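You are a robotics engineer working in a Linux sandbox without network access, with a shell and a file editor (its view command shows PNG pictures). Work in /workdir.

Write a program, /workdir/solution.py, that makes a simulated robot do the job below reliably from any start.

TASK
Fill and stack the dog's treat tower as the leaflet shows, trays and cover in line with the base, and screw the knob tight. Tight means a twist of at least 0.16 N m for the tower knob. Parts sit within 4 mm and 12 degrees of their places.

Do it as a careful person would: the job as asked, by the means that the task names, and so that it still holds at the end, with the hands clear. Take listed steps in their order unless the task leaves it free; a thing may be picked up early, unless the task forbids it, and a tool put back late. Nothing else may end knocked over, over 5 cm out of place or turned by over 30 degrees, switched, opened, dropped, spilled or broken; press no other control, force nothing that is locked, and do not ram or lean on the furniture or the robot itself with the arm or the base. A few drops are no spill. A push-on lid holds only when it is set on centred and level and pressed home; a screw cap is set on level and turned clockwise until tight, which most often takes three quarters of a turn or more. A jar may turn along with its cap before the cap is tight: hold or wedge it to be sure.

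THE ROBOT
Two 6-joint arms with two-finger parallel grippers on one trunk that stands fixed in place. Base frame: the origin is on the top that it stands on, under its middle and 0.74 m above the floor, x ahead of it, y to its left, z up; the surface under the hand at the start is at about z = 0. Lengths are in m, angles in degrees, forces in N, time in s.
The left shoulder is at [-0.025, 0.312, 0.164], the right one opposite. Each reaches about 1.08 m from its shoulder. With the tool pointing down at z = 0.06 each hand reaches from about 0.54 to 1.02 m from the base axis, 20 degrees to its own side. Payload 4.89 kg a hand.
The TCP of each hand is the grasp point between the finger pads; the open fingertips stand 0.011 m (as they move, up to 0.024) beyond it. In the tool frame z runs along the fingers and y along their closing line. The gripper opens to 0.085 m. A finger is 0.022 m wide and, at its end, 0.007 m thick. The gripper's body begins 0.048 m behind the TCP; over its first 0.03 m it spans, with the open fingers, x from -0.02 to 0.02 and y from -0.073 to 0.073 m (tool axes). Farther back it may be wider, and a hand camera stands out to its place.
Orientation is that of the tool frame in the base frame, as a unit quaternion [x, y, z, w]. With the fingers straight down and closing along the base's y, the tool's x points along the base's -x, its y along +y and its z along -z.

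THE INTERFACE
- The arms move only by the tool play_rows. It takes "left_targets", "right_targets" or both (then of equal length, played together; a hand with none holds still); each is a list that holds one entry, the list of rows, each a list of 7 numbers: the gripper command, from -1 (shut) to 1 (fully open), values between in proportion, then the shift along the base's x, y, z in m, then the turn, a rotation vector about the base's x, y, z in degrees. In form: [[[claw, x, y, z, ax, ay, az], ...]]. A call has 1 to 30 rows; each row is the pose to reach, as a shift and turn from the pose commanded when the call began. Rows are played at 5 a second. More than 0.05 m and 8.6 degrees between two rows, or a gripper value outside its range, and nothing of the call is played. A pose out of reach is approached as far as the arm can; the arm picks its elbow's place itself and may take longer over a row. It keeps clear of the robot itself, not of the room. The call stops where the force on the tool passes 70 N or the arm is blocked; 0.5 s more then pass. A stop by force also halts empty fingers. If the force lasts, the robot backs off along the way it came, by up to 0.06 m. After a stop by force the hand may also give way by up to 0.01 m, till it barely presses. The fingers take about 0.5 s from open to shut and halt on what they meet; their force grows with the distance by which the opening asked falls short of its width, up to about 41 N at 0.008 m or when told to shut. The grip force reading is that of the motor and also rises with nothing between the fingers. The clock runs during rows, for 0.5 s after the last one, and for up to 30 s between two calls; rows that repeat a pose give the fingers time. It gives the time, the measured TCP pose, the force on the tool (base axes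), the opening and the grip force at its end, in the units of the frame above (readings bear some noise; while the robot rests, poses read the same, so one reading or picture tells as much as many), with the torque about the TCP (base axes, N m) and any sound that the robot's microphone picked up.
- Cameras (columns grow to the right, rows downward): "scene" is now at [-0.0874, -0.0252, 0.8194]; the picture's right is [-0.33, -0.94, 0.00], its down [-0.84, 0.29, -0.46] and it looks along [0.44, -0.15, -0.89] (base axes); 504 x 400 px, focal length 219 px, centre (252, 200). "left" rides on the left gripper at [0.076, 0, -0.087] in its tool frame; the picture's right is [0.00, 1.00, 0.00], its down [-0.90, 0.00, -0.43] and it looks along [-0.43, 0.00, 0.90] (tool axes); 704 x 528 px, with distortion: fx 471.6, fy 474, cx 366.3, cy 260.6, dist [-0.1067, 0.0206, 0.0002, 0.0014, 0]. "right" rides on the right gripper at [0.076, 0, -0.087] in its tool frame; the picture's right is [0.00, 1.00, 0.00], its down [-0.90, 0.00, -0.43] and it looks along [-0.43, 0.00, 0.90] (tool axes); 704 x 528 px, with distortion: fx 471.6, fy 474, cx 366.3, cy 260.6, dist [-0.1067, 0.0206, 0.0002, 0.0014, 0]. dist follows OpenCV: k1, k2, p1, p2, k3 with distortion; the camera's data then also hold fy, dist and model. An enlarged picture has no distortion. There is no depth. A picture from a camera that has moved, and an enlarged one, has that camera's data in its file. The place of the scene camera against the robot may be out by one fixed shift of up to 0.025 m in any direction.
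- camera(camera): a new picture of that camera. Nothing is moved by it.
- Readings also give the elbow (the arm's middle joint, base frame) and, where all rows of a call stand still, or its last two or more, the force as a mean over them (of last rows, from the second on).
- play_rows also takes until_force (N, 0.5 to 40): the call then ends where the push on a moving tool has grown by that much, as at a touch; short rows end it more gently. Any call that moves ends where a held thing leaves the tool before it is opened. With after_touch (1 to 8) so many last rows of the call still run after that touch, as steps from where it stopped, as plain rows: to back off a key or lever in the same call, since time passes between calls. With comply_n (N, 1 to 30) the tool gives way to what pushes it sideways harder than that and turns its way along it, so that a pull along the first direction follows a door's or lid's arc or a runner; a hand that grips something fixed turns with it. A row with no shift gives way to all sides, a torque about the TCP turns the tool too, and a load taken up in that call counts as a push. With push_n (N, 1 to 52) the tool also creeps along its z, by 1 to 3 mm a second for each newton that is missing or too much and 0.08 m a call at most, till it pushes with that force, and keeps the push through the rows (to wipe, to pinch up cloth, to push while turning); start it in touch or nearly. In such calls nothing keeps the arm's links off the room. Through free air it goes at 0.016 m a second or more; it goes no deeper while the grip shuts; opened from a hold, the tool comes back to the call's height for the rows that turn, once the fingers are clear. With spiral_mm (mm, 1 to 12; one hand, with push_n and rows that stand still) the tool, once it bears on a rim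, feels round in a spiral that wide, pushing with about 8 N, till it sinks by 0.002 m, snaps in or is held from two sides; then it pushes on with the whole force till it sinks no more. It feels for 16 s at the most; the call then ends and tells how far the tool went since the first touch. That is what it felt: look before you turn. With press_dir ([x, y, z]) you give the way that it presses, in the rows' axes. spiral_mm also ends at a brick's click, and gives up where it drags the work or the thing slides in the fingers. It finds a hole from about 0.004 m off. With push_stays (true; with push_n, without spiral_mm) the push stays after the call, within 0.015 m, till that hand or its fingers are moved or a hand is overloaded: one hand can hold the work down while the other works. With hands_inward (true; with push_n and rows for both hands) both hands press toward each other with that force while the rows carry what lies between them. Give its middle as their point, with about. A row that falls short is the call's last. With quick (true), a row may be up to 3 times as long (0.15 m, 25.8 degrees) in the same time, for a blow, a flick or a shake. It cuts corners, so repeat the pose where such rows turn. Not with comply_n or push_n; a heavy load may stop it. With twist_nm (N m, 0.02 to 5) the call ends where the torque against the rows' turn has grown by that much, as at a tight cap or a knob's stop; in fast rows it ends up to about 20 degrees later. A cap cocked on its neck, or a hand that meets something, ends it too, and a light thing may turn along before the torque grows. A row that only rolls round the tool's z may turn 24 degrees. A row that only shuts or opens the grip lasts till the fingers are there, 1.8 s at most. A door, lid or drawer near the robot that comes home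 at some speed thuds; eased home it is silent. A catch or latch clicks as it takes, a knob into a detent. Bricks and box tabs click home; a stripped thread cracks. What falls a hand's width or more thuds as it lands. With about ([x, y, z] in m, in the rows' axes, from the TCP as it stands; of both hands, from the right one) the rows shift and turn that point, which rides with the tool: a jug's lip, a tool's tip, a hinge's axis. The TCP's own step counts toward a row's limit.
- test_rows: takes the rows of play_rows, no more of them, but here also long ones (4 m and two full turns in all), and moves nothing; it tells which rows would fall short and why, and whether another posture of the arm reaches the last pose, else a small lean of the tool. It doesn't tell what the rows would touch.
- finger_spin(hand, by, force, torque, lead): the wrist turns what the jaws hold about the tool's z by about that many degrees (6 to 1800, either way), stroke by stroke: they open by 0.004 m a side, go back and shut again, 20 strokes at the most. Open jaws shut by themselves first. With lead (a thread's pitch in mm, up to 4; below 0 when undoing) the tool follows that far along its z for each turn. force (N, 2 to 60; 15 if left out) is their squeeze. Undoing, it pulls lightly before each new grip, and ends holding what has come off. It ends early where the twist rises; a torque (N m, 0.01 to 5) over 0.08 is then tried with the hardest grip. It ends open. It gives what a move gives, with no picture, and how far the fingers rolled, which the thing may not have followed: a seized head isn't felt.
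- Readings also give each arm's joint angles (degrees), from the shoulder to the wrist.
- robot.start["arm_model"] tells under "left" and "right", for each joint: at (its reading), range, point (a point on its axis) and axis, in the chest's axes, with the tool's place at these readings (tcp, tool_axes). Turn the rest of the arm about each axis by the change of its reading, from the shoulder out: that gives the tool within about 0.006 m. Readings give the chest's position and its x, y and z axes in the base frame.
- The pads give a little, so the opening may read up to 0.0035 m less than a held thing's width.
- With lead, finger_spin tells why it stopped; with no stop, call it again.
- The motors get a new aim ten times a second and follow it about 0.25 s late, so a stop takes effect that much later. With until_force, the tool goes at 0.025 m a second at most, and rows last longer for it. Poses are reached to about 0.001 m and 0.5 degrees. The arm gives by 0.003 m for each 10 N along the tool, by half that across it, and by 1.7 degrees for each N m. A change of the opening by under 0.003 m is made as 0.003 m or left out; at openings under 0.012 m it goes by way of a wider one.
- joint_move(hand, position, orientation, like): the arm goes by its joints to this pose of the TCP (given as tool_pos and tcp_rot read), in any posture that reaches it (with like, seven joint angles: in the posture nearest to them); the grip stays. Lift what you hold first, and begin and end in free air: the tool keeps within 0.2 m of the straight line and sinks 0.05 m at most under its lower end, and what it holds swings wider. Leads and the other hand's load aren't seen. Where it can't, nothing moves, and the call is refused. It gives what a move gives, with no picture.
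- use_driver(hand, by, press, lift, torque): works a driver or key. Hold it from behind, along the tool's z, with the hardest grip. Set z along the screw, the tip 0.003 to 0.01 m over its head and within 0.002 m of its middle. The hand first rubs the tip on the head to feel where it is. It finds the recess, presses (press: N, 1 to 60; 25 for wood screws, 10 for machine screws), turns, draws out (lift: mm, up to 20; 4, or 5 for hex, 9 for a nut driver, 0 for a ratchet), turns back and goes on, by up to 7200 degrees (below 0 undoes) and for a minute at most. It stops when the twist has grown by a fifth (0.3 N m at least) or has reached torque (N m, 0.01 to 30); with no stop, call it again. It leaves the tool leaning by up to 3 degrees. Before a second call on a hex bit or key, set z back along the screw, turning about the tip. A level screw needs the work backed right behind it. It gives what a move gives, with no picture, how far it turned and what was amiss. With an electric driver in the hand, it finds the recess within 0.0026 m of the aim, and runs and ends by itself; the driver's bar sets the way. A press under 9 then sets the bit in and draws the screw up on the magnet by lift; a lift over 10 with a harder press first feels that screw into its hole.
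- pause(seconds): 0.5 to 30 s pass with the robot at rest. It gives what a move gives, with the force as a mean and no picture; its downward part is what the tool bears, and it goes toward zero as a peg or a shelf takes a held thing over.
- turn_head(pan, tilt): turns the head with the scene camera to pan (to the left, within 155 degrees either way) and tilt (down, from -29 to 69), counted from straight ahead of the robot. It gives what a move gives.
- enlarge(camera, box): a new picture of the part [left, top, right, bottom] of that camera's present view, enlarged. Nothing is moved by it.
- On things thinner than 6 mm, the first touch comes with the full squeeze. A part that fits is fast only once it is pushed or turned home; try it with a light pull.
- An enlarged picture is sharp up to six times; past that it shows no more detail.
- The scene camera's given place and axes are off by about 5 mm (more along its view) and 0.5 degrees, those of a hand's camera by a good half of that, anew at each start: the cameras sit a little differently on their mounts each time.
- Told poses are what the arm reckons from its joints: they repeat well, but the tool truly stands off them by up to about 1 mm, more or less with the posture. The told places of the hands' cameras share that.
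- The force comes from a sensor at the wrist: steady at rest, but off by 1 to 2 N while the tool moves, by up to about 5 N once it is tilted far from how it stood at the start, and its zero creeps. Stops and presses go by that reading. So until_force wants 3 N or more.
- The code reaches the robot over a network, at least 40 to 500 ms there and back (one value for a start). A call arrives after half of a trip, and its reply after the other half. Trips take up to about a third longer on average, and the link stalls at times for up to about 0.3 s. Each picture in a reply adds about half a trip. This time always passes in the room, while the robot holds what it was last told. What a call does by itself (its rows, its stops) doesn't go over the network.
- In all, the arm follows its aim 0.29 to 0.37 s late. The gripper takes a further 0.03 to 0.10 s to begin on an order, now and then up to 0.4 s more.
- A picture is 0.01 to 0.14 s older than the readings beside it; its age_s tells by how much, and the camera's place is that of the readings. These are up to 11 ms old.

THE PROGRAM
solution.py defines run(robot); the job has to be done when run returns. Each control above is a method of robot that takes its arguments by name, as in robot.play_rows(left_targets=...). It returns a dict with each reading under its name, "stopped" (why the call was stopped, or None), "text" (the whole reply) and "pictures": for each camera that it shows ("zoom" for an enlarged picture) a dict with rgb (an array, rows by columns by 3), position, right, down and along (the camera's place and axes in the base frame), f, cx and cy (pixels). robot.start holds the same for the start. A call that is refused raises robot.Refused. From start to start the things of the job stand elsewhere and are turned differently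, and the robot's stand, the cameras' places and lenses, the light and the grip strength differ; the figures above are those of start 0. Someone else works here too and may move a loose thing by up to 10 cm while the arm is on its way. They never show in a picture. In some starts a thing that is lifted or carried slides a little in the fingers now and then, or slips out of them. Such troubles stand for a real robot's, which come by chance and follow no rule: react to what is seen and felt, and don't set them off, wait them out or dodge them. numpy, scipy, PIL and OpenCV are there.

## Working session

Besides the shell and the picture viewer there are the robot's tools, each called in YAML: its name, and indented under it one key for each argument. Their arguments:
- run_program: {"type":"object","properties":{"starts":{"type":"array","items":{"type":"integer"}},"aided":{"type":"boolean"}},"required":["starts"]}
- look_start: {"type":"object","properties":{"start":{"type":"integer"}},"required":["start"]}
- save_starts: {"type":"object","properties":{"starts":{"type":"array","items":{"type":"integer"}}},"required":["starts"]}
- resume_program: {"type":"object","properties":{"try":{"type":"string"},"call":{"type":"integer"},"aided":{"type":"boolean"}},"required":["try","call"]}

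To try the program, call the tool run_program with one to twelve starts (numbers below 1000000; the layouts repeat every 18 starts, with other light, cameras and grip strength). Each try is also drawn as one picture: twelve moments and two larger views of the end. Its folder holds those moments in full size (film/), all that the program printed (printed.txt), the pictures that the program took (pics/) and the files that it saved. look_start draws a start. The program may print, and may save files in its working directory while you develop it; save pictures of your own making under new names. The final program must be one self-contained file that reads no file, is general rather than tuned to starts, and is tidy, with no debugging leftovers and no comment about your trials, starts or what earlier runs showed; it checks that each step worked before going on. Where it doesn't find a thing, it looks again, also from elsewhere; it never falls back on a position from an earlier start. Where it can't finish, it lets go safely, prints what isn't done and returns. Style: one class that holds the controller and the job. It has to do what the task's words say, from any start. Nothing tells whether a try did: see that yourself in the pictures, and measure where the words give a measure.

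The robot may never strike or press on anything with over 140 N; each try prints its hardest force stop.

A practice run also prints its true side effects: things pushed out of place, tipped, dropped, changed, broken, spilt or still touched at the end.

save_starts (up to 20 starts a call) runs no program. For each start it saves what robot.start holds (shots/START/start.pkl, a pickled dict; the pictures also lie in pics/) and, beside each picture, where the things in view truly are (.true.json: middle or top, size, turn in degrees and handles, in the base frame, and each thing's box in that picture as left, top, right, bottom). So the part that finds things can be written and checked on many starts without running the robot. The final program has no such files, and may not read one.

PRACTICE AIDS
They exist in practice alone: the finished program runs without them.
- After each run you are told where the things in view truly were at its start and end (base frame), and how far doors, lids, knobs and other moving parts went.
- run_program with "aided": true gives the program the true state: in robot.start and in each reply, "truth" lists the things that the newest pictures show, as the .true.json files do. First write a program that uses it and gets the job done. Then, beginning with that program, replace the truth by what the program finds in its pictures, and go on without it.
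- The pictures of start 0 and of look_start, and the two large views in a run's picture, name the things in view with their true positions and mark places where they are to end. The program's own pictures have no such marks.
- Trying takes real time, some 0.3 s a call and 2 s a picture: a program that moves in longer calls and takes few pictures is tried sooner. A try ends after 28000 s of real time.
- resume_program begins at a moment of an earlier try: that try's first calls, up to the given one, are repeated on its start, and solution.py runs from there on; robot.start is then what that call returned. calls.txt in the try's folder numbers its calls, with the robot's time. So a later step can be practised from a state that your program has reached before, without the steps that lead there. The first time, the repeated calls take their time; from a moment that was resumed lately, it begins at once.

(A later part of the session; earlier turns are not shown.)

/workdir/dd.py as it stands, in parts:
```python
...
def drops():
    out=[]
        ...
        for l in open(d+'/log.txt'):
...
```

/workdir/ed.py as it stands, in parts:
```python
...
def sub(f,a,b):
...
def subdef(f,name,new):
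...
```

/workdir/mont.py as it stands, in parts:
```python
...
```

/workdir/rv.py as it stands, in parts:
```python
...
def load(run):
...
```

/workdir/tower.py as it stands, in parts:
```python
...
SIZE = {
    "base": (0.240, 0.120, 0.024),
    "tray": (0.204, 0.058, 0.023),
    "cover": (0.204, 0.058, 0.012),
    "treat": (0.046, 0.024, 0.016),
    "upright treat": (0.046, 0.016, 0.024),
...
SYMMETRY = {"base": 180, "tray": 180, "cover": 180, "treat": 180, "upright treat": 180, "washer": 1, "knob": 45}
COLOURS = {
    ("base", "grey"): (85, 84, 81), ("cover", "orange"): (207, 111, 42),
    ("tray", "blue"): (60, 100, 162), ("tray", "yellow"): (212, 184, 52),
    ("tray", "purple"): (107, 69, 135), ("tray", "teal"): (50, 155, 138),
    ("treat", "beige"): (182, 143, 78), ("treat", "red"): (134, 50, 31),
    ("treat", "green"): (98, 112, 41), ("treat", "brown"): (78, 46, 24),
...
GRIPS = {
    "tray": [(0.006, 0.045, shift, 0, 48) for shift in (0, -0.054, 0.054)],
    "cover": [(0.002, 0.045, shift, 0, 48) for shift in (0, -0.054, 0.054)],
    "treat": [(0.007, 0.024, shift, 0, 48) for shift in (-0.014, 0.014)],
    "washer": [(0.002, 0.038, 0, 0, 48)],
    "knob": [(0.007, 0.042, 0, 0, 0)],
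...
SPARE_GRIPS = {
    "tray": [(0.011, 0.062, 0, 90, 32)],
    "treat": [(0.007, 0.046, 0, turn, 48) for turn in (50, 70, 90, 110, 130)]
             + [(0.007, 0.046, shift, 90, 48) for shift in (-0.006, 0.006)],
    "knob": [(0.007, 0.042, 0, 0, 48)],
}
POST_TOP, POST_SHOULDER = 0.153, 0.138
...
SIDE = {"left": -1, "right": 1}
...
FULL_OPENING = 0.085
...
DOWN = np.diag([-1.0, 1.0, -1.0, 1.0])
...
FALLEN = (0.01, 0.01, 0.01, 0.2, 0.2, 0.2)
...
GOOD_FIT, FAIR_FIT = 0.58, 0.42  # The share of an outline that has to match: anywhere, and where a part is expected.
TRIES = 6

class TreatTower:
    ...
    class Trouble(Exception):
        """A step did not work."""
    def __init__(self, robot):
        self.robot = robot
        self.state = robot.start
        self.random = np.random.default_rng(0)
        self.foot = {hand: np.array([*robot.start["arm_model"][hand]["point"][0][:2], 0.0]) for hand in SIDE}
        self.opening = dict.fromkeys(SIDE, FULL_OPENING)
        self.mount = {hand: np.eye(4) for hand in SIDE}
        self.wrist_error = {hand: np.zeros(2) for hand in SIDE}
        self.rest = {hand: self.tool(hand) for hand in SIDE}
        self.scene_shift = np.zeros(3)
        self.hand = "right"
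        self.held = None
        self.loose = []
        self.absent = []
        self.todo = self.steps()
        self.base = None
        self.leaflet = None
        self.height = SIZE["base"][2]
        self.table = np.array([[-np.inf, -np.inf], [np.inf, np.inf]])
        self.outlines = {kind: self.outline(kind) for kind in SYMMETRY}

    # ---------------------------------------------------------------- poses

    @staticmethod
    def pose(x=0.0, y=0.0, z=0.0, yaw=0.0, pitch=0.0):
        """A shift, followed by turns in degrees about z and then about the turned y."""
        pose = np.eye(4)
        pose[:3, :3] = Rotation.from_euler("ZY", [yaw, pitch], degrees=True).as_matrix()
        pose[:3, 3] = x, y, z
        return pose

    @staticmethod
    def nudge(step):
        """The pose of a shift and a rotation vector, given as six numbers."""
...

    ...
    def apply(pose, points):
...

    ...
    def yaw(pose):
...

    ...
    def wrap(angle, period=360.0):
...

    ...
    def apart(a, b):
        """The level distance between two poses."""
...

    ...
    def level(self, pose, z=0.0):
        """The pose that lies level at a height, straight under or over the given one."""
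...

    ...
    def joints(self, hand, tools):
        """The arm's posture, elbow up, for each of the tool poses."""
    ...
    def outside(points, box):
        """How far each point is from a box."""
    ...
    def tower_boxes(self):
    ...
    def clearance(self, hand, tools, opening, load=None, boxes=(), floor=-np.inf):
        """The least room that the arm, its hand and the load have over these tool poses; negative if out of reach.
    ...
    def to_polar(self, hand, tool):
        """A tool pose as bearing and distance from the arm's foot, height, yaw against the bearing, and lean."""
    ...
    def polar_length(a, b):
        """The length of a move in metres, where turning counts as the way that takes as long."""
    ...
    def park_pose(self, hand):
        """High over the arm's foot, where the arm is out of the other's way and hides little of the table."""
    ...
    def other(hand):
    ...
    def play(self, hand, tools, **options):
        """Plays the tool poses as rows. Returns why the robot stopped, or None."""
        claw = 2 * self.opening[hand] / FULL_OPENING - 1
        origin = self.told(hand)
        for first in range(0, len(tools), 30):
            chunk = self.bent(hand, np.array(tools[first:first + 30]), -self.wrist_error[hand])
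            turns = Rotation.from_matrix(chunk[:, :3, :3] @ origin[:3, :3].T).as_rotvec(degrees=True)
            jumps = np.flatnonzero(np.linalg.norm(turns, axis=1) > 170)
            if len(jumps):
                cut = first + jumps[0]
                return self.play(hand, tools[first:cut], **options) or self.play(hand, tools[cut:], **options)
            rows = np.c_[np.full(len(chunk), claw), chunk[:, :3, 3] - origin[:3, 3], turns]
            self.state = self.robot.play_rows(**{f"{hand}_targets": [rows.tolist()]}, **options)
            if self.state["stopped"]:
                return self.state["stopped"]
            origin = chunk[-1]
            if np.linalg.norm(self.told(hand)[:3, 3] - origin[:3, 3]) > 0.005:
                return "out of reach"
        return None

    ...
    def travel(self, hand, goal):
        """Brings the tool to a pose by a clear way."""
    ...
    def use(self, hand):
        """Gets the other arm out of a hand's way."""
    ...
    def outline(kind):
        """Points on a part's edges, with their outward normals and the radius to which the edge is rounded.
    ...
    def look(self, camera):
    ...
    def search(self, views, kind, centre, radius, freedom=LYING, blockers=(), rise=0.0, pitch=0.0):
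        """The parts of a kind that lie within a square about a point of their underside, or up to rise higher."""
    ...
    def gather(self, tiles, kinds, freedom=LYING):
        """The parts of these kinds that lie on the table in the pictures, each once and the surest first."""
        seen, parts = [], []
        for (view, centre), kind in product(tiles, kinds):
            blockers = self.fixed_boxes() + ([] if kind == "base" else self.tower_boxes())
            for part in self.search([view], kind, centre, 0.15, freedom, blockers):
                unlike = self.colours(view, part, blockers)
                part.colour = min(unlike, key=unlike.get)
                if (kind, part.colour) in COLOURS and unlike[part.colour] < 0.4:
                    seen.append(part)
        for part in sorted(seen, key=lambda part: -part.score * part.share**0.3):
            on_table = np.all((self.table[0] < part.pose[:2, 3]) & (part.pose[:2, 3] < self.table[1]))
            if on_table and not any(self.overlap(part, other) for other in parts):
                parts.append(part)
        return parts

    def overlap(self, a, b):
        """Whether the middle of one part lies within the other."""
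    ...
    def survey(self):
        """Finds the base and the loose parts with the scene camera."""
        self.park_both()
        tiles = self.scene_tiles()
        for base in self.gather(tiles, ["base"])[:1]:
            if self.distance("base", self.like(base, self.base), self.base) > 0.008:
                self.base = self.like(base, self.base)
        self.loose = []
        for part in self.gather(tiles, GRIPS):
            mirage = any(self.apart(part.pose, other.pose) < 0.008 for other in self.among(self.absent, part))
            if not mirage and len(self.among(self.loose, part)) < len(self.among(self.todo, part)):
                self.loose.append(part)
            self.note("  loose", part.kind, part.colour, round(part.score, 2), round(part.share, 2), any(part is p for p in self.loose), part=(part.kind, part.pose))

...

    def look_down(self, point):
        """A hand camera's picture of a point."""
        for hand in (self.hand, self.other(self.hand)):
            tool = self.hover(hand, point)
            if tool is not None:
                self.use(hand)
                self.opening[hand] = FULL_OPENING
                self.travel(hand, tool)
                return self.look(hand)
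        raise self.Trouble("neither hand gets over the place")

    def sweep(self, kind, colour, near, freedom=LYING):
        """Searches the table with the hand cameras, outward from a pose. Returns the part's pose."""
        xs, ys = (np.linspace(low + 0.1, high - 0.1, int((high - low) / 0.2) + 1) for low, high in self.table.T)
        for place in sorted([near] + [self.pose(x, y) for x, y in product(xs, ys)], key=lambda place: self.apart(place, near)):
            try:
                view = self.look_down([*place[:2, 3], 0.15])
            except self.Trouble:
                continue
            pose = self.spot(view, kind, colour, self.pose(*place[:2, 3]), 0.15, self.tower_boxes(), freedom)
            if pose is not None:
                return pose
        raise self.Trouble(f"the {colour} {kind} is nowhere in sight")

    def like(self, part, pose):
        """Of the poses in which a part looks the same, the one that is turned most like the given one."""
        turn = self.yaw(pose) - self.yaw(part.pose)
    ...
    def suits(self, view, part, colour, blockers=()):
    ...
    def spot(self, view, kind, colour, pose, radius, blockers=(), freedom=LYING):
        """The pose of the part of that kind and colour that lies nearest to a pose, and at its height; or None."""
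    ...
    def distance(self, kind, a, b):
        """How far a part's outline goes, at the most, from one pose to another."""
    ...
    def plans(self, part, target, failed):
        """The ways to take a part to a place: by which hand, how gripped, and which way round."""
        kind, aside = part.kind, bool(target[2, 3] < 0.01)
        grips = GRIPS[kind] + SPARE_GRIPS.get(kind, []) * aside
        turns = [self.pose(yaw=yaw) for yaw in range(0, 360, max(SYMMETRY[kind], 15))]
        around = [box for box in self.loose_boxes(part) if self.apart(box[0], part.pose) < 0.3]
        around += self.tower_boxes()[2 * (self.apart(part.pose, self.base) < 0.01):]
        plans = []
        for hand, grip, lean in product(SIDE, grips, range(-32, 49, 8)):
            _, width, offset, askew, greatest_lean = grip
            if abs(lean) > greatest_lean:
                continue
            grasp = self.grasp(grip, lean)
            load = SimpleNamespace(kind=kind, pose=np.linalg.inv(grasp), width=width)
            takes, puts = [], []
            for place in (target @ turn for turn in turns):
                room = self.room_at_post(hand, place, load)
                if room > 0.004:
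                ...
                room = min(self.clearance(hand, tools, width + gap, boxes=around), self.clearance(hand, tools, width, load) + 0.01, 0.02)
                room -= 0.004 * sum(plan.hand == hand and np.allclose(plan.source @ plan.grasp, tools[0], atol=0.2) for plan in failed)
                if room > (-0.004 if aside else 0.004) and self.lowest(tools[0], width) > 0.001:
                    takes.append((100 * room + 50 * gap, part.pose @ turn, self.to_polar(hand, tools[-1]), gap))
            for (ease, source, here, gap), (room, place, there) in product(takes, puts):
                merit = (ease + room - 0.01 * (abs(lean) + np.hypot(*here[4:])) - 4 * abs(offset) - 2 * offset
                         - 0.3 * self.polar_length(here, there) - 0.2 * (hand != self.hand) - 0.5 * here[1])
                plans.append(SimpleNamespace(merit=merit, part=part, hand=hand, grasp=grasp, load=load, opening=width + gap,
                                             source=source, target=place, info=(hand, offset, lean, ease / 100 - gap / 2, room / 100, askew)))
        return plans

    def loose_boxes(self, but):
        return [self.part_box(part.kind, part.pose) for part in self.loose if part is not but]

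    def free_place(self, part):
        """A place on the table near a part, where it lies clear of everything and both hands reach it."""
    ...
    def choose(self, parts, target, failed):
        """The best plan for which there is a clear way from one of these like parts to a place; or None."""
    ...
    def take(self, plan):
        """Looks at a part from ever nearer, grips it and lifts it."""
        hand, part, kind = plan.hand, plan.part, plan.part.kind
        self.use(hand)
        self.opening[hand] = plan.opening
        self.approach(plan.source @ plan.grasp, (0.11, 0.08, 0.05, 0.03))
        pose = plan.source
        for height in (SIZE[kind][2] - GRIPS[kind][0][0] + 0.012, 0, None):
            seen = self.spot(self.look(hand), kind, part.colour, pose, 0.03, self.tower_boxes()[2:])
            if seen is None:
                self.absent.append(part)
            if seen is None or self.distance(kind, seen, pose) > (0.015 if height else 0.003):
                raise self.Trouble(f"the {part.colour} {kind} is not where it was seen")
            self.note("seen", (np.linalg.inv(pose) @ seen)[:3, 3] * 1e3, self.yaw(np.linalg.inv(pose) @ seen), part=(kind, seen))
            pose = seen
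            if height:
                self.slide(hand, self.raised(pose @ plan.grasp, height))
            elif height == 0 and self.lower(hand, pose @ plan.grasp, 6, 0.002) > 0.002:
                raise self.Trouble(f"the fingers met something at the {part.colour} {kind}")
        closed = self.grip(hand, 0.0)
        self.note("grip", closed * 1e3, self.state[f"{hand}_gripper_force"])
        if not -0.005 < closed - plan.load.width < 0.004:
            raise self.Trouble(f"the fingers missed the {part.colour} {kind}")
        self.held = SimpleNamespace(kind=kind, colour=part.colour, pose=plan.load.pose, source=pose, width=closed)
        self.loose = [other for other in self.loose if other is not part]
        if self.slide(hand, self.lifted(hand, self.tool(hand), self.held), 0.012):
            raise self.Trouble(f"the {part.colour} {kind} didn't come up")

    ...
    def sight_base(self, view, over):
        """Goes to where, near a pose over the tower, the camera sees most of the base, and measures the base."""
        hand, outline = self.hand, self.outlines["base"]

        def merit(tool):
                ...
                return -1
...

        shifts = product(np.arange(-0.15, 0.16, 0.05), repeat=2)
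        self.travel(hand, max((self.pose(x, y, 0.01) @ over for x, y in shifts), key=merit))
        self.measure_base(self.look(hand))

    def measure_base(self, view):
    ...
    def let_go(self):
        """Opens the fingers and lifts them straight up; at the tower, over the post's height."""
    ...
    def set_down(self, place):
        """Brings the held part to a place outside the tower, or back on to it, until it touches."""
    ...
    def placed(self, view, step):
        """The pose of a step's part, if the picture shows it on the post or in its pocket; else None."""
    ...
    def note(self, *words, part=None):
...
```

```bash
cd /workdir && cat src/6_job.py harness.py
```

```text
    # ---------------------------------------------------------------- the job

    def steps(self):
        """The leaflet's steps, each with the part's place in the base's frame."""
        steps, z = [], SIZE["base"][2]

        def add(kind, colour, place, tray=None):
            steps.append(SimpleNamespace(kind=kind, colour=colour, place=place, found=place, tray=tray, failed=[]))
            return steps[-1]

        for tray_colour, treat_colour in LAYERS:
            tray = add("tray", tray_colour, self.pose(z=z))
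            z += SIZE["tray"][2]
            for x in (-POCKET_X, POCKET_X):
                add("treat", treat_colour, self.pose(x, 0, z - POCKET_DEPTH), tray)
        for kind, colour in (("cover", "orange"), ("washer", "white"), ("knob", "red")):
            add(kind, colour, self.pose(z=z))
            z += SIZE[kind][2]
        return steps

    def find(self, step):
        """The loose parts for a step. If the scene camera shows none, the hand cameras search."""
        near = step.failed[-1].source if step.failed else self.base
        return self.among(self.loose, step) or [
            SimpleNamespace(kind=step.kind, colour=step.colour, pose=self.sweep(step.kind, step.colour, near))]

    def placed(self, view, step):
        """The pose of a step's part, if the picture shows it on the post or in its pocket; else None."""
        place, blockers = self.base @ step.place, self.tower_boxes()[2:] + self.load_boxes()
        if step.kind == "knob":
            fits = [self.fit([view], "knob", place @ self.pose(z=z, yaw=yaw), 0.003, ON_POST)
                    for z, yaw in product((0, 0.004, 0.008, 0.012), (0, 15, 30))]
            best = max(filter(None, fits), key=lambda fit: fit.score, default=None)
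            seen = best.pose if best and best.score > FAIR_FIT and self.suits(view, best, step.colour) else None
        else:
            seen = self.spot(view, step.kind, step.colour, self.base @ step.found, 0.01, blockers)
        if seen is None or self.apart(seen, place) > 0.008:
            return None
        step.found = np.linalg.inv(self.base) @ seen
        error = np.linalg.inv(place) @ seen
        self.note("placed", step.kind, error[:3, 3] * 1e3, self.yaw(error), part=(step.kind, seen))
        return seen

    def in_line(self, step, seen):
        return step.kind == "treat" or abs(self.wrap(self.yaw(seen) - self.yaw(self.base), SYMMETRY[step.kind])) < 3

    def move_aside(self, part, failed):
        """Lays a part that can't be taken straight to the tower flat on a free place."""
        plan = self.choose([part], self.free_place(part), failed)
        if plan is not None:
            self.take(plan)
            self.set_down(plan.target)
            self.let_go()
            part.pose = plan.target
        return part

    def bring(self, step, parts):
        """Takes one of the parts to a step's place, and returns where it is seen then."""
        target = self.base @ step.place
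        plan = self.choose(parts, target, step.failed) or self.choose([self.move_aside(parts[0], step.failed)], target, step.failed)
        if plan is None:
            raise self.Trouble(f"no hand can take the {step.colour} {step.kind} to its place")
        self.take(plan)
        place = self.carry(plan)
        if step.kind == "knob":
            self.start_thread(place)
        elif step.kind == "treat":
            self.drop_in(place, step.tray)
        else:
            self.thread(place)
        self.let_go()
        seen = self.placed(self.look(self.hand), step)
        if seen is None or not (step.kind == "knob" or self.in_line(step, seen)):
            raise self.Trouble(f"the {step.colour} {step.kind} is not in its place")
        return seen

    def do(self, step, again):
        """Does one of the leaflet's steps. After a trouble, it first looks how things stand."""
        seen = None
        if again:
            if step.tray is None:
                self.survey()
            else:
                self.do(step.tray, again)
            view = self.look_down((self.base @ step.place)[:3, 3])
            self.measure_base(view)
            seen = self.placed(view, step)
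        if seen is None:
            seen = self.bring(step, self.find(step))
        elif step.kind != "knob" and not self.in_line(step, seen):
            seen = self.bring(step, [SimpleNamespace(kind=step.kind, colour=step.colour, pose=seen)])
        if step.kind == "knob":
            self.tighten(step, seen)

    def withdraw(self):
        """Sets down what the working hand holds, and lifts the hand away."""
        if self.holding():
            try:
                self.set_down(self.held.source)
            except self.Trouble:
                self.lower(self.hand, self.level(self.tool(self.hand) @ self.held.pose) @ np.linalg.inv(self.held.pose), 5)
        self.let_go()

    def persist(self, action):
        """Does an action, and tries it anew after a trouble."""
        for attempt in range(TRIES):
            try:
                return action(attempt > 0)
            except (self.Trouble, self.robot.Refused) as trouble:
                self.note("TROUBLE", trouble, self.width(self.hand) * 1e3, self.tool(self.hand)[:3, 3] * 1e3)
                self.look(self.hand)
                self.withdraw()
                if attempt == TRIES - 1:
                    raise

    def note(self, *words, part=None):
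        pass

    def build(self):
        while self.todo:
            step = self.todo[0]
            if step.kind in ("tray", "cover"):
                self.height = step.place[2, 3] + SIZE[step.kind][2]
            self.persist(lambda again: self.do(step, again))
            self.todo.pop(0)

    def run(self):
        self.state = self.robot.turn_head(pan=0, tilt=62)
        for hand in SIDE:
            self.slide(hand, self.raised(self.tool(hand), max(0.45 - self.tool(hand)[2, 3], 0)), 0.04)
            self.rest[hand] = self.tool(hand)
        try:
            self.persist(lambda again: self.get_bearings())
            self.build()
            self.persist(lambda again: self.park_both())
        except (self.Trouble, self.robot.Refused) as trouble:
            print(f"Stopped because {trouble}.")
        if self.todo:
            print("Not done:", ", ".join(f"{step.colour} {step.kind}" for step in self.todo))
        else:
            print("The tower is filled and stacked, and its knob is tight.")


def run(robot):
    TreatTower(robot).run()
import sys,os,time,pickle,traceback; sys.path.insert(0,'/workdir')
from tower import *
np.set_printoptions(precision=1,suppress=True,linewidth=200)
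class Spy:
    def __init__(s,r): s._r=r; s.start=r.start; s.Refused=r.Refused; s.n=0; s.t=0; s.truth=None; s.shots=[]
    def __getattr__(s,name):
        f=getattr(s._r,name)
        def g(**k):
            r=f(**k); s.n+=1; s.t=r.get('time_s',s.t)
            if r.get('truth') and r.get('pictures') and 'zoom' not in r['pictures']: s.truth=r['truth']
            return r
        return g
class Dev(TreatTower):
    def note(self,*w,part=None):
        w=['%.2f'%x if isinstance(x,float) else str(tuple(round(float(y),3) if not isinstance(y,str) else y for y in x)) if isinstance(x,tuple) else str(x) for x in w]
        if part and self.robot.truth:
            k,P=part; c=self.apply(P,[(0,0,SIZE[k][2]/2 if k!='base' else 0.0765)])[0]
            ts=[t for t in self.robot.truth if k in t['name']]
            if ts:
                t=min(ts,key=lambda t:np.linalg.norm(c-t['centre']))
                w.append('| err %s %.1f'%((c-t['centre'])*1e3,self.wrap(self.yaw(P)-t['yaw'],SYMMETRY[k])))
        with open('log.txt','a') as f: f.write('%d %.0fs c%.0f '%(self.robot.n,self.robot.t,time.process_time())+' '.join(w)+'\n')
    def look(self,camera):
        v=super().look(camera)
        self.robot.shots.append(dict(n=self.robot.n,camera=camera,pose=v.pose,told=v.told,fingers=v.own,matrix=v.matrix,dist=v.dist,base=self.base,height=self.height,
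            held=None if self.held is None else dict(vars(self.held)),tool=self.tool(camera) if camera in SIDE else None,truth=self.robot.truth))
        return v
    def snap(self,tag):
        import copy
        self.saves=getattr(self,'saves',{}); self.saves[self.robot.n]=copy.deepcopy({k:v for k,v in vars(self).items() if k not in('robot','state','outlines','saves')})
        self.note('SNAP',tag)
    def do(self,step,again):
        if not again: self.snap(step.colour+' '+step.kind)
        return super().do(step,again)
    drop_at=None; drops=0
    def carry(self,plan):
        S=int(os.getcwd().split('start')[-1]) if 'start' in os.getcwd() else int(os.environ.get('S',0))
        if not hasattr(self,'dr'): self.dr=np.random.default_rng(S)
        self.drop_at=int(self.dr.integers(8,45)) if 1000<=S<5000 and self.dr.uniform()<0.4 and len(self.todo[0].failed)<2 else None
        return super().carry(plan)
    def play(self,hand,tools,**o):
        if self.drop_at is not None and self.held is not None and not o and self.opening[hand]==0:
            k=self.drop_at; self.drop_at-=len(tools)
            if self.drop_at<0:
                self.drop_at=None
                if k: super().play(hand,tools[:k])
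                P=self.tool(hand)@self.held.pose
                self.grip(hand,self.width(hand)+0.005); self.grip(hand,0.0); self.look(hand)
                ts=[(t['name'],t['centre'],t['yaw'],t['tilt']) for t in self.robot.truth if self.held.kind in t['name'] and (self.held.colour in t['name'] or self.held.kind in('knob','washer'))]
                self.note('DROP',self.held.kind,P[:3,3]*1e3,'rel base',(np.linalg.inv(self.base)@P)[:2,3]*1e3,'h %.3f'%self.height,ts)
                return 'dropped'
        return super().play(hand,tools,**o)
    def resumed(self): self.build(); self.park_both()
    def dump(self):
        keep={k:v for k,v in vars(self).items() if k not in('robot','state','outlines','saves')}
        pickle.dump(dict(shots=self.robot.shots,me=keep,saves=getattr(self,'saves',None)),open('dev.pkl','wb'))
def run(robot):
    T=Dev(Spy(robot))
    try:
        if robot.start['time_s']>1:
            import glob
            r,n=open('/workdir/resume.txt').read().split()[:2]
            D=pickle.load(open(f'/workdir/runs/{r}/dev.pkl','rb'))
            T.robot.n=int(n); vars(T).update(D['saves'][int(n)]); T.resumed()
        else: T.run()
    except Exception: 
        T.note(traceback.format_exc()); print(traceback.format_exc().splitlines()[-1])
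    T.dump()
```

```bash
cd /workdir && cat exp3.py && cat dd.py d2.py && cat ed.py build.sh lg.sh
```

```text
import sys; sys.path.insert(0,'/workdir')
import harness
from harness import *
def build(T):
    R=T.robot; S=int(os.getcwd().split('start')[-1]); rnd=np.random.default_rng(S)
    steps=T.todo; trays=[s for s in steps if s.kind=='tray']
    for st in trays[:1+S%3]:
        T.height=st.place[2,3]+SIZE['tray'][2]; T.persist(lambda again:T.do(st,again))
    for i,part in enumerate([p for p in T.loose if p.kind=='treat']):
        try:
            mode=['table','top','plate','tray'][(i+S)%4]
            if mode=='table': site=T.free_place(part); z=rnd.uniform(0.06,0.17)
            elif mode=='top': site=T.base@T.pose(rnd.choice([-1,1])*rnd.uniform(0.035,0.1),rnd.uniform(-.02,.02)); z=0.17
            elif mode=='plate': site=T.base@T.pose(rnd.uniform(-0.1,0.1),rnd.choice([-1,1])*rnd.uniform(.03,.06)); z=0.17
            else:
                c=[p for p in T.loose if p.kind in('tray','cover') and min(np.linalg.norm(p.pose[:3,3]-f) for f in T.foot.values())>0.27]
                site=c[rnd.integers(len(c))].pose@T.pose(rnd.uniform(-0.1,0.1),rnd.uniform(-.03,.03)); z=rnd.uniform(0.08,0.17)
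            site=T.pose(*site[:2,3],z,rnd.uniform(0,360))
            plan=T.choose([part],T.raised(site,-z+0.15),[])
            if plan is None: continue
            T.take(plan); h=T.hand
            goal=T.raised(plan.target,z-0.15)@plan.grasp; a=rnd.uniform(0,6.28); d=T.pose(0.02*np.cos(a),0.02*np.sin(a))
            T.travel(h,np.linalg.inv(d)@goal); T.opening[h]=0.04; T.held=None
            T.play(h,[goal,d@goal]); T.let_go()
            tools=[T.pose(*site[:2,3],0.213,yaw)@DOWN for yaw in range(0,360,30)]
            tools=[t for t in tools if T.clearance(h,t[None],FULL_OPENING,boxes=T.tower_boxes())>0.014]
            tools.sort(key=lambda t:T.joints(h,t[None]).roll[0]); T.opening[h]=FULL_OPENING; ns=[]
            for t in (tools[len(tools)//6],tools[len(tools)//2],tools[-1-len(tools)//6]):
                T.travel(h,t); T.look(h); ns.append(R.n)
            ts=[t for t in R.truth if part.colour+' bone' in t['name']]
            t=min(ts,key=lambda t:np.linalg.norm(site[:2,3]-t['centre'][:2])) if ts else None
            T.note('DROPPED',repr(dict(mode=mode,colour=part.colour,site=[float(x) for x in site[:3,3]],ns=ns,height=float(T.height),truth=t)))
        except (T.Trouble,R.Refused) as e:
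            T.note('TROUBLE',e); T.withdraw()
    T.todo=[]
harness.Dev.build=build
from rv import *
def drops():
    out=[]
    for d in sorted(glob.glob('/workdir/runs/029*')):
        for l in open(d+'/log.txt'):
            if 'DROPPED' in l: out.append(dict(eval(l.split('DROPPED')[1]),run=d.split('/')[-1]))
    return out
if __name__=='__main__':
    for i,d in enumerate(drops()):
        t=d['truth']
        print(i,d['run'][-2:],d['mode'],d['colour'],'z0 %.2f'%d['site'][2],t and ('dist %.0f'%(np.linalg.norm(np.array(d['site'][:2])-t['centre'][:2])*1e3),t['tilt'],t['foot_top_z']))
from dd import *
import os, sys, multiprocessing as mp, tower
np.set_printoptions(precision=0,suppress=True,linewidth=200)
cv2.setNumThreads(1)
D=drops()
def job(i):
    d=D[i]; T,S=load(d['run']); T.outlines={k:T.outline(k) for k in SYMMETRY}; t=d['truth']; tower.GOOD_FIT=0.3
    V=[view(T,[s for s in S if s['n']==n][0]) for n in d['ns']]; t0=time.process_time(); B=T.tower_boxes()
    c=np.array([*d['site'][:2],0]); out=[]
    for kind,pitch in (('treat',0),('treat',35),('upright treat',0)):
        for p in T.search(V,kind,c,0.12,FALLEN,B,T.height+0.01,pitch):
            p.ok=[T.suits(v,p,d['colour'],B) for v in V]; p.c=T.apply(p.pose,[(0,0,SIZE[kind][2]/2)])[0]; p.err=(p.c-t['centre'])*1e3; p.pitch=pitch; out.append(p)
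    def f(p): return '%s%d s%.2f sh%.2f %d e%s t%.0f'%(p.kind[0],p.pitch,p.score,p.share,sum(p.ok),p.err,np.degrees(np.arccos(min(p.pose[2,2],1))))
    near=sorted([p for p in out if np.linalg.norm(p.err)<25],key=lambda p:-p.score)[:2]
    others=[x['centre'] for s in S if s['n'] in d['ns'] for x in s['truth'] if d['colour']+' bone' in x['name']]
    far=sorted([p for p in out if min(np.linalg.norm(p.c-o) for o in others)>0.025 and sum(p.ok)>=2],key=lambda p:-p.score)[:1]
    return '%d %s t%d z%.0f %.0fs | '%(i,d['colour'],t['tilt'],t['foot_top_z'][0]*1e3,time.process_time()-t0)+' ; '.join(map(f,near))+' || '+' '.join(map(f,far))
ids=list(map(int,sys.argv[1:])) or [i for i,d in enumerate(D) if d['truth']['foot_top_z']!=[0,0.016] or i%4==0]
with mp.Pool(os.cpu_count()) as P: print('\n'.join(P.map(job,ids)))
import re
def sub(f,a,b):
    s=open(f).read(); assert s.count(a)==1,(f,a,s.count(a)); open(f,'w').write(s.replace(a,b))
def subdef(f,name,new):
    s=open(f).read(); m=re.search(r'    def %s\(self.*?(?=\n\n    def |\n\n    @static|\n\n\ndef |\n\n    # ---|\n*\Z)'%name,s,re.S); assert m,name
    open(f,'w').write(s[:m.start()]+new.strip('\n')+s[m.end():])
cd /workdir; cat src/*.py > tower.py
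for d in /workdir/runs/$1*; do echo "== $d"; grep -E "${2:-TROUBLE|calib|scene|Error|Trouble}" $d/log.txt | cut -c1-${3:-170}; tail -1 $d/log.txt | cut -c1-120; done
```

```bash
cd /workdir && grep -h TROUBLE runs/02[0-8]*/log.txt | cut -d' ' -f5- | cut -c1-110 | sed -E 's/[0-9.-]+//g; s/(blue|yellow|purple|teal|orange|white|red|green|beige|brown) //; s/left|right//' | sort | uniq -c | sort -rn | head -30; python3 dd.py | awk '{print $3, $9, $10, $11, $12}' | sed 's/[(),]//g' | sort | uniq -c | sort -k2,2 -k1,1rn | head -60
```

```text
     11 the knob is not on the post  [   ]
     11 the  hand has no clear way  [    ]
      9 no hand can take the treat to its place  [  ]
      7 the treat is not where it was seen  [     ]
      6 the tray didn't seat on the stack  [   ]
      5 the knob is not on the post  [  ]
      5 the  hand has no clear way  [     ]
      5 the  hand didn't get there (stopped in row  (right hand): the arm was blocked (arm near the robot's bod
      5 no hand can take the tray to its place  [    ]
      4 the fingers met something at the tray  [     ]
      4 the fingers met something at the tray  [      ]
      4 the base is not where it was seen  [  ]
      4 the  camera's pictures of the base don't agree  [  ]
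      3 the treat is not where it was seen  [   ]
      3 the base is not in sight  [    ]
      3 the  hand didn't get there (stopped in row  (right hand): the held thing left the tool; the commanded p
      3 the  hand didn't get there (dropped)  [  ]
      3 no hand can take the treat to its place  [   ]
      3 no hand can take the treat to its place  [    ]
      2 the treat is not where it was seen  [  ]
      2 the treat is not where it was seen  [      ]
      2 the treat didn't go into its pocket  [    ]
      2 the treat didn't go into its pocket  [     ]
      2 the tray is not where it was seen  [   ]
      2 the tray is not where it was seen  [    ]
      2 the tray is not where it was seen  [     ]
      2 the tray didn't come up  [   ]
      2 the tray didn't come up  [     ]
      2 the knob is not on the post  [     ]
      2 the cover didn't seat on the stack  [    ]
      4 plate 0 [0.0 0.016] 
      4 plate 0 [0.024 0.04] 
      4 plate 180 [0.0 0.016] 
      3 plate 90 [0.0 0.024] 
      1 plate 169 [0.016 0.041] 
      1 plate 34 [0.0 0.04] 
      1 plate 41 [0.0 0.043] 
      1 plate 48 [0.0 0.045] 
     17 table 0 [0.0 0.016] 
      1 table 180 [0.0 0.016] 
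      1 table 30 [-0.001 0.038] 
      1 table 32 [0.0 0.038] 
      3 top 0 [0.0 0.016] 
      2 top 0 [0.093 0.109] 
      2 top 180 [0.0 0.016] 
      2 top 90 [0.0 0.024] 
      2 top 90 [0.024 0.048] 
      1 top 0 [0.024 0.04] 
      1 top 0 [0.07 0.086] 
      1 top 31 [0.028 0.066] 
      1 top 34 [0.0 0.04] 
      1 top 40 [0.027 0.072] 
      1 top 40 [0.049 0.093] 
      1 top 40 [0.073 0.117] 
      1 top 90 [0.048 0.096] 
      1 top 90 [0.051 0.075] 
      5 tray 0 [0.012 0.028] 
      4 tray 0 [0.0 0.016] 
      3 tray 0 [0.023 0.039] 
      3 tray 180 [0.0 0.016] 
      2 tray 90 [0.0 0.024] 
      1 tray 0 [0.028 0.044] 
      1 tray 17 [-0.001 0.029] 
```

```bash
cd /workdir && cat > e.py <<'EOF'
from ed import *
f='src/4_find.py'
subdef(f,'hover','''
    def hovers(self, point):
        """Makes a hand ready to look down on a point from over the post's height, and returns the poses for that."""
        tools = [self.pose(*point[:2], max(point[2] + 0.12, POST_TOP + 0.06), yaw) @ DOWN for yaw in range(0, 360, 30)]
        for hand in (self.hand, self.other(self.hand)):
            clear = [tool for tool in tools if self.clearance(hand, tool[None], FULL_OPENING, boxes=self.tower_boxes()) > 0.014]
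            if clear:
                self.use(hand)
                self.opening[hand] = FULL_OPENING
                return clear
        raise self.Trouble("neither hand gets over the place")

    def look_from(self, tool):
        self.travel(self.hand, tool)
        return self.look(self.hand)
''')
subdef(f,'look_down','''
    def look_down(self, point):
        """A hand camera's picture of a point, from the handiest side."""
        tools = self.hovers(point)
        now = self.to_polar(self.hand, self.tool(self.hand))
        return self.look_from(min(tools, key=lambda tool: self.polar_length(now, self.to_polar(self.hand, tool))))

    def look_round(self, step, site):
        """Finds a step's parts near a site, however they lie, in pictures from three sides. The surest come first."""
        try:
            tools = sorted(self.hovers(site), key=lambda tool: self.joints(self.hand, tool[None]).roll[0])
            views = [self.look_from(tools[len(tools) * sixths // 6]) for sixths in (1, 3, 5)]
        except self.Trouble:
            return []
        tower, seen, parts = self.tower_boxes(), [], []
        for kind, pitch in [(step.kind, 0)] + [("treat", 35), ("upright treat", 0)] * (step.kind == "treat"):
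            seen += self.search(views, kind, site, 0.12, FALLEN, tower, self.height + 0.01, pitch)
        for part in sorted(seen, key=lambda part: -part.score):
            part.colour = step.colour
            points = self.apply(part.pose, self.outlines[part.kind].points)
            support = min(points[:, 2].min(), *(self.outside(points, box).min() for box in tower + self.loose_boxes()))
            if (abs(support) < 0.005 and sum(self.suits(view, part, step.colour, tower) for view in views) > 1
                    and not self.mirage(part) and not any(self.overlap(part, other) for other in parts)):
                parts.append(part)
        return parts
''')
sub(f,'''            mirage = any(self.apart(part.pose, other.pose) < 0.008 for other in self.among(self.absent, part))
            if not mirage and len(self.among(self.loose, part)) < len(self.among(self.todo, part)):
''','''            if self.missing(part) and not self.mirage(part):
''')
sub(f,'''    @staticmethod
    def among(''','''    def missing(self, like):
        """Whether the steps to come need more such parts than are known to lie on the table."""
        return len(self.among(self.loose, like)) < len(self.among(self.todo, like))

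    def mirage(self, part):
        """Whether a near look has shown that no such part lies there."""
        return any(np.linalg.norm((part.pose - other.pose)[:3, 3]) < 0.008 for other in self.among(self.absent, part))

    @staticmethod
    def among(''')
sub(f,"key=lambda part: -part.score * part.share**0.3)","key=lambda part: -part.score * part.share**0.3 - SIZE[part.kind][0])")
sub(f,'''each once and the surest first."""''','''each once; the large and sure ones first."""''')
sub(f,'''                if (kind, part.colour) in COLOURS and''','''                if (kind, part.colour) in COLOURS and''')
sub(f,'''            self.travel(hand, tool)
            view = self.look(hand)
            base = self.spot(''','''            view = self.look_from(tool)
            base = self.spot(''')
f='src/5_handle.py'
sub(f,"def loose_boxes(self, but):","def loose_boxes(self, but=None):")
sub(f,"grips = GRIPS[kind] + SPARE_GRIPS.get(kind, []) * aside","grips = GRIPS.get(kind, []) + SPARE_GRIPS.get(kind, []) * aside")
sub(f,"for height in (SIZE[kind][2] - GRIPS[kind][0][0] + 0.012, 0, None):","for height in (SIZE[kind][2] - plan.depth + 0.012, 0, None):")
sub(f,"_, width, offset, askew, greatest_lean = grip","depth, width, offset, askew, greatest_lean = grip")
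sub(f,"source=source, target=place, info","source=source, target=place, depth=depth, info")
sub(f,'''        self.use(hand)
        self.opening[hand] = plan.opening
''','''        self.use(hand)
        self.opening[hand], self.site = plan.opening, part.pose
''')
sub(f,'''        self.held = None
        tool = self.tool(hand)
        clear''','''        self.held = None
        tool = self.tool(hand)
        clear''')
sub(f,'''        self.travel(hand, max((self.pose(x, y, 0.01) @ over for x, y in shifts), key=merit))
        self.measure_base(self.look(hand))''','''        self.measure_base(self.look_from(max((self.pose(x, y, 0.01) @ over for x, y in shifts), key=merit)))''')
f='src/2_move.py'
sub(f,'''            if self.state["stopped"]:
                return self.state["stopped"]
''','''            if self.held is not None:
                self.site = self.tool(hand)
            if self.state["stopped"]:
                return self.state["stopped"]
''')
f='src/0_head.py'
sub(f,'''        self.held = None
''','''        self.held = None
        self.site = None
''')
sub(f,'''    "knob": [(0.007, 0.042, 0, 0, 48)],
''','''    "upright treat": [(0.006, 0.046, 0, 90, 48)],
    "knob": [(0.007, 0.042, 0, 0, 48)],
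''')
sub(f,"TRIES = 6","TRIES = 8")
f='src/6_job.py'
subdef(f,'move_aside','''
    def move_aside(self, part, failed):
        """Lays a part flat on a free place of the table. Returns whether a hand could do that."""
        place = self.free_place(part)
        if part.kind == "upright treat":
            place = place @ self.nudge([0, 0, 0.008, np.radians(60), 0, 0])
        plan = self.choose([part], place, failed)
        if plan is not None:
            self.take(plan)
            self.set_down(plan.target)
            self.let_go()
            part.pose = plan.target
        return plan is not None

    def put_right(self, step):
        """Moves a step's part aside if, where it was last handled, it lies aslant, on its side or on top of something."""
        for part in self.look_round(step, self.level(self.site)[:3, 3]):
            odd = part.kind != step.kind or self.distance(part.kind, part.pose, self.level(part.pose)) > 0.006
            mistaken = [other for other in self.among(self.loose, step) if self.apart(other.pose, part.pose) < 0.025]
            self.note("round", part.kind, round(part.score, 2), bool(odd), len(mistaken), self.missing(step), part.pose[:3, 3] * 1e3, float(np.degrees(np.arccos(min(part.pose[2, 2], 1)))), part=(part.kind, part.pose))
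            if odd and (mistaken or self.missing(step)):
                known, self.loose = self.loose, [other for other in self.loose if all(other is not one for one in mistaken)]
                if self.move_aside(part, step.failed):
                    self.survey()
                    return
                self.loose = known
''')
sub(f,'''        plan = self.choose(parts, target, step.failed) or self.choose([self.move_aside(parts[0], step.failed)], target, step.failed)
''','''        plan = self.choose(parts, target, step.failed)
        if plan is None and self.move_aside(parts[0], step.failed):
            plan = self.choose(parts[:1], target, step.failed)
''')
sub(f,'''            seen = self.placed(view, step)
        if seen is None:
''','''            seen = self.placed(view, step)
            if seen is None and self.site is not None:
                self.put_right(step)
        if seen is None:
''')
sub('harness.py',"ts=[t for t in self.robot.truth if k in t['name']]","ts=[t for t in self.robot.truth if k.split()[-1] in t['name']]")
EOF
python3 e.py && ./build.sh && cp harness.py solution.py && grep -n "SIZE\[part.kind\]\|SYMMETRY\[" tower.py | head -30; cat rv.py; sed -n 1,40p p5.py
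```

```text
643:        turns = list(product(np.arange(0, 360 if pitch else SYMMETRY[kind], 3 if large else 7.5), range(int(rise / layer) + 1)))
675:        points = self.apply(part.pose, [(i * x, j * y, SIZE[part.kind][2]) for x, y in spots for i in (-1, 1) for j in (-1, 1)])
677:        choices = {colour: rgb for (kind, colour), rgb in COLOURS.items() if SIZE[kind][0] == SIZE[part.kind][0]}
740:        for part in sorted(seen, key=lambda part: -part.score * part.share**0.3 - SIZE[part.kind][0]):
833:        return part.pose @ self.pose(yaw=turn - self.wrap(turn, SYMMETRY[part.kind]))
942:        turns = [self.pose(yaw=yaw) for yaw in range(0, 360, max(SYMMETRY[kind], 15))]
1272:        return step.kind == "treat" or abs(self.wrap(self.yaw(seen) - self.yaw(self.base), SYMMETRY[step.kind])) < 3
from vt import *
import glob,json
from mont import mont
def load(run):
    d=sorted(glob.glob(f'/workdir/runs/{run}*'))[0]; D=pickle.load(open(d+'/dev.pkl','rb'))
    T=mk(0); vars(T).update(D['me'])
    F=[f for f in sorted(glob.glob(d+'/pics/*.png'),key=lambda f:int(f.split('/')[-1].split('_')[0])) if 'zoom' not in f and '/000_' not in f]
    J=[(f,np.array(json.load(open(f[:-3]+'json'))['position'])) for f in F]
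    i=0
    for s in D['shots']:
        while np.linalg.norm(J[i][1]-s['told'][:3,3])>2e-4 or s['camera'] not in J[i][0]: i+=1
        s['file']=J[i][0]; i=min(i+1,len(J)-1)
    return T,D['shots']
def view(T,s):
    rgb=cv2.imread(s['file'])[...,::-1].copy(); m=s['matrix']; t=s['told']
    v=T.view(dict(rgb=rgb,right=t[:3,0],down=t[:3,1],along=t[:3,2],position=t[:3,3],f=m[0,0],fy=m[1,1],cx=m[0,2],cy=m[1,2],dist=s['dist']),'scene')
    v.pose=s['pose']; v.own=s['fingers']; T.base=s['base']; T.height=s['height']
    return v
def crop(T,v,p,k=4,w=130,h=100):
    u,c=T.project(v,T.apply(p.pose,[(0,0,SIZE[p.kind][2]/2)]))[0].astype(int); im=draw(T,v,[p],k)
    return im[max(0,k*(c-h)):k*(c+h),max(0,k*(u-w)):k*(u+w)]
from rv import *
import sys
np.set_printoptions(precision=0,suppress=True,linewidth=200)
T,S=load('028_start36'); T.held=None; T.hand='right'
for h in SIDE: T.rest[h]=T.park_pose(h)
T.note=lambda *w,part=None: print('   ',*[tuple(round(float(y),3) if not isinstance(y,str) else y for y in x) if isinstance(x,tuple) else x for x in w])
p=[p for p in T.loose if p.colour=='purple'][0]
pl=T.choose([p],T.free_place(p),[]); T.clearance(pl.hand,(pl.source@pl.grasp)[None],pl.opening); print(T.gaps*1e3)
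for pl in sorted(T.plans(p,T.free_place(p),[]),key=lambda p:-p.merit)[:8]: print(round(pl.merit,2),pl.info)
```

```bash
cd /workdir && python3 - <<'EOF'
from rv import *
from dd import drops
import tower,time
np.set_printoptions(precision=0,suppress=True,linewidth=200)
D=drops()
# offline check of planning for odd parts
for i,d in enumerate(D):
    t=d['truth']
    if t['tilt']==90 and t['foot_top_z'][1]-t['foot_top_z'][0]<0.03:
        T,S=load(d['run']); T.outlines={k:T.outline(k) for k in SYMMETRY}; T.held=None; T.hand='right'; T.wrist_error={h:np.zeros(2) for h in SIDE}
        for h in SIDE: T.rest[h]=T.park_pose(h)
        T.note=lambda *w,part=None: print('   ',*[tuple(round(float(y),3) if not isinstance(y,str) else y for y in x) if isinstance(x,tuple) else x for x in w])
        V=[view(T,[s for s in S if s['n']==n][0]) for n in d['ns']]
        ps=T.search(V,'upright treat',np.array([*t['centre'][:2],0]),0.02,FALLEN,T.tower_boxes(),T.height+0.01)
        if not ps: print(i,'none'); continue
        p=max(ps,key=lambda p:p.score); p.colour=d['colour']
        place=T.free_place(p)@T.nudge([0,0,0.008,np.radians(60),0,0])
        print(i,d['mode'],(np.linalg.inv(T.base)@p.pose)[:3,3]*1e3,T.wrap(T.yaw(p.pose)-T.yaw(T.base),180))
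        T.choose([p],place,[])
EOF
```

```text
7 plate [-113.   91.   -2.] 2.685161693538589
13 top [153.  33.  -1.] 47.055875589778566
    plan red upright treat ('right', 0.0, -8.0, -0.002, 0.016, 90.0) [395.  30.   8.]
14 plate [-155.   34.   -2.] -80.90753049919215
18 tray [290. 243.  -0.] -1.4458332367429563
    plan brown upright treat ('right', 0.0, -8.0, -0.001, 0.016, 90.0) [485. 230.   8.]
27 top [ 23. -39.  22.] 5.187423898282418
    plan green upright treat ('right', 0.0, 24.0, -0.004, 0.016, 90.0) [425.  55.   8.]
57 top [61. -0. 50.] -7.767842319739714
65 plate [  92. -122.    0.] -61.48714290850276
    plan beige upright treat ('right', 0.0, -8.0, 0.017, 0.016, 90.0) [485.  40.   8.]
71 top [-163.    4.   -1.] 64.94702939675093
    plan beige upright treat ('right', 0.0, -8.0, 0.008, 0.016, 90.0) [ 335. -295.    8.]
73 tray [357.  43.  -1.] 68.66061297454405
75 top [16. 47. 23.] -23.012568175750005
    plan brown upright treat ('right', 0.0, 32.0, -0.003, 0.016, 90.0) [425. -25.   8.]
```

```bash
cd /workdir && cat > e.py <<'EOF'
from ed import *
f='src/0_head.py'
sub(f,'''"upright treat": [(0.006, 0.046, 0, 90, 48)],''','''"upright treat": [(0.006, 0.046, 0, 90, 48), (0.010, 0.016, 0, 0, 48)],''')
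f='src/6_job.py'
sub(f,'''        """Lays a part flat on a free place of the table. Returns whether a hand could do that."""
        place = self.free_place(part)
        if part.kind == "upright treat":
            place = place @ self.nudge([0, 0, 0.008, np.radians(60), 0, 0])
        plan = self.choose([part], place, failed)
''','''        """Lays a part on a free place of the table, an upright treat so that it topples. Returns whether a hand could."""
        place, plan = self.free_place(part), None
        if part.kind == "upright treat":
            plan = self.choose([part], place @ self.nudge([0, 0, 0.008, np.radians(60), 0, 0]), failed)
        plan = plan or self.choose([part], place, failed)
''')
sub(f,'''                    self.survey()
                    return
''','''                    raise self.Trouble(f"the {step.colour} {step.kind} didn't lie flat on the table")
''')
EOF
python3 e.py && ./build.sh && python3 -c "import tower"
```

```text
(no output)
```

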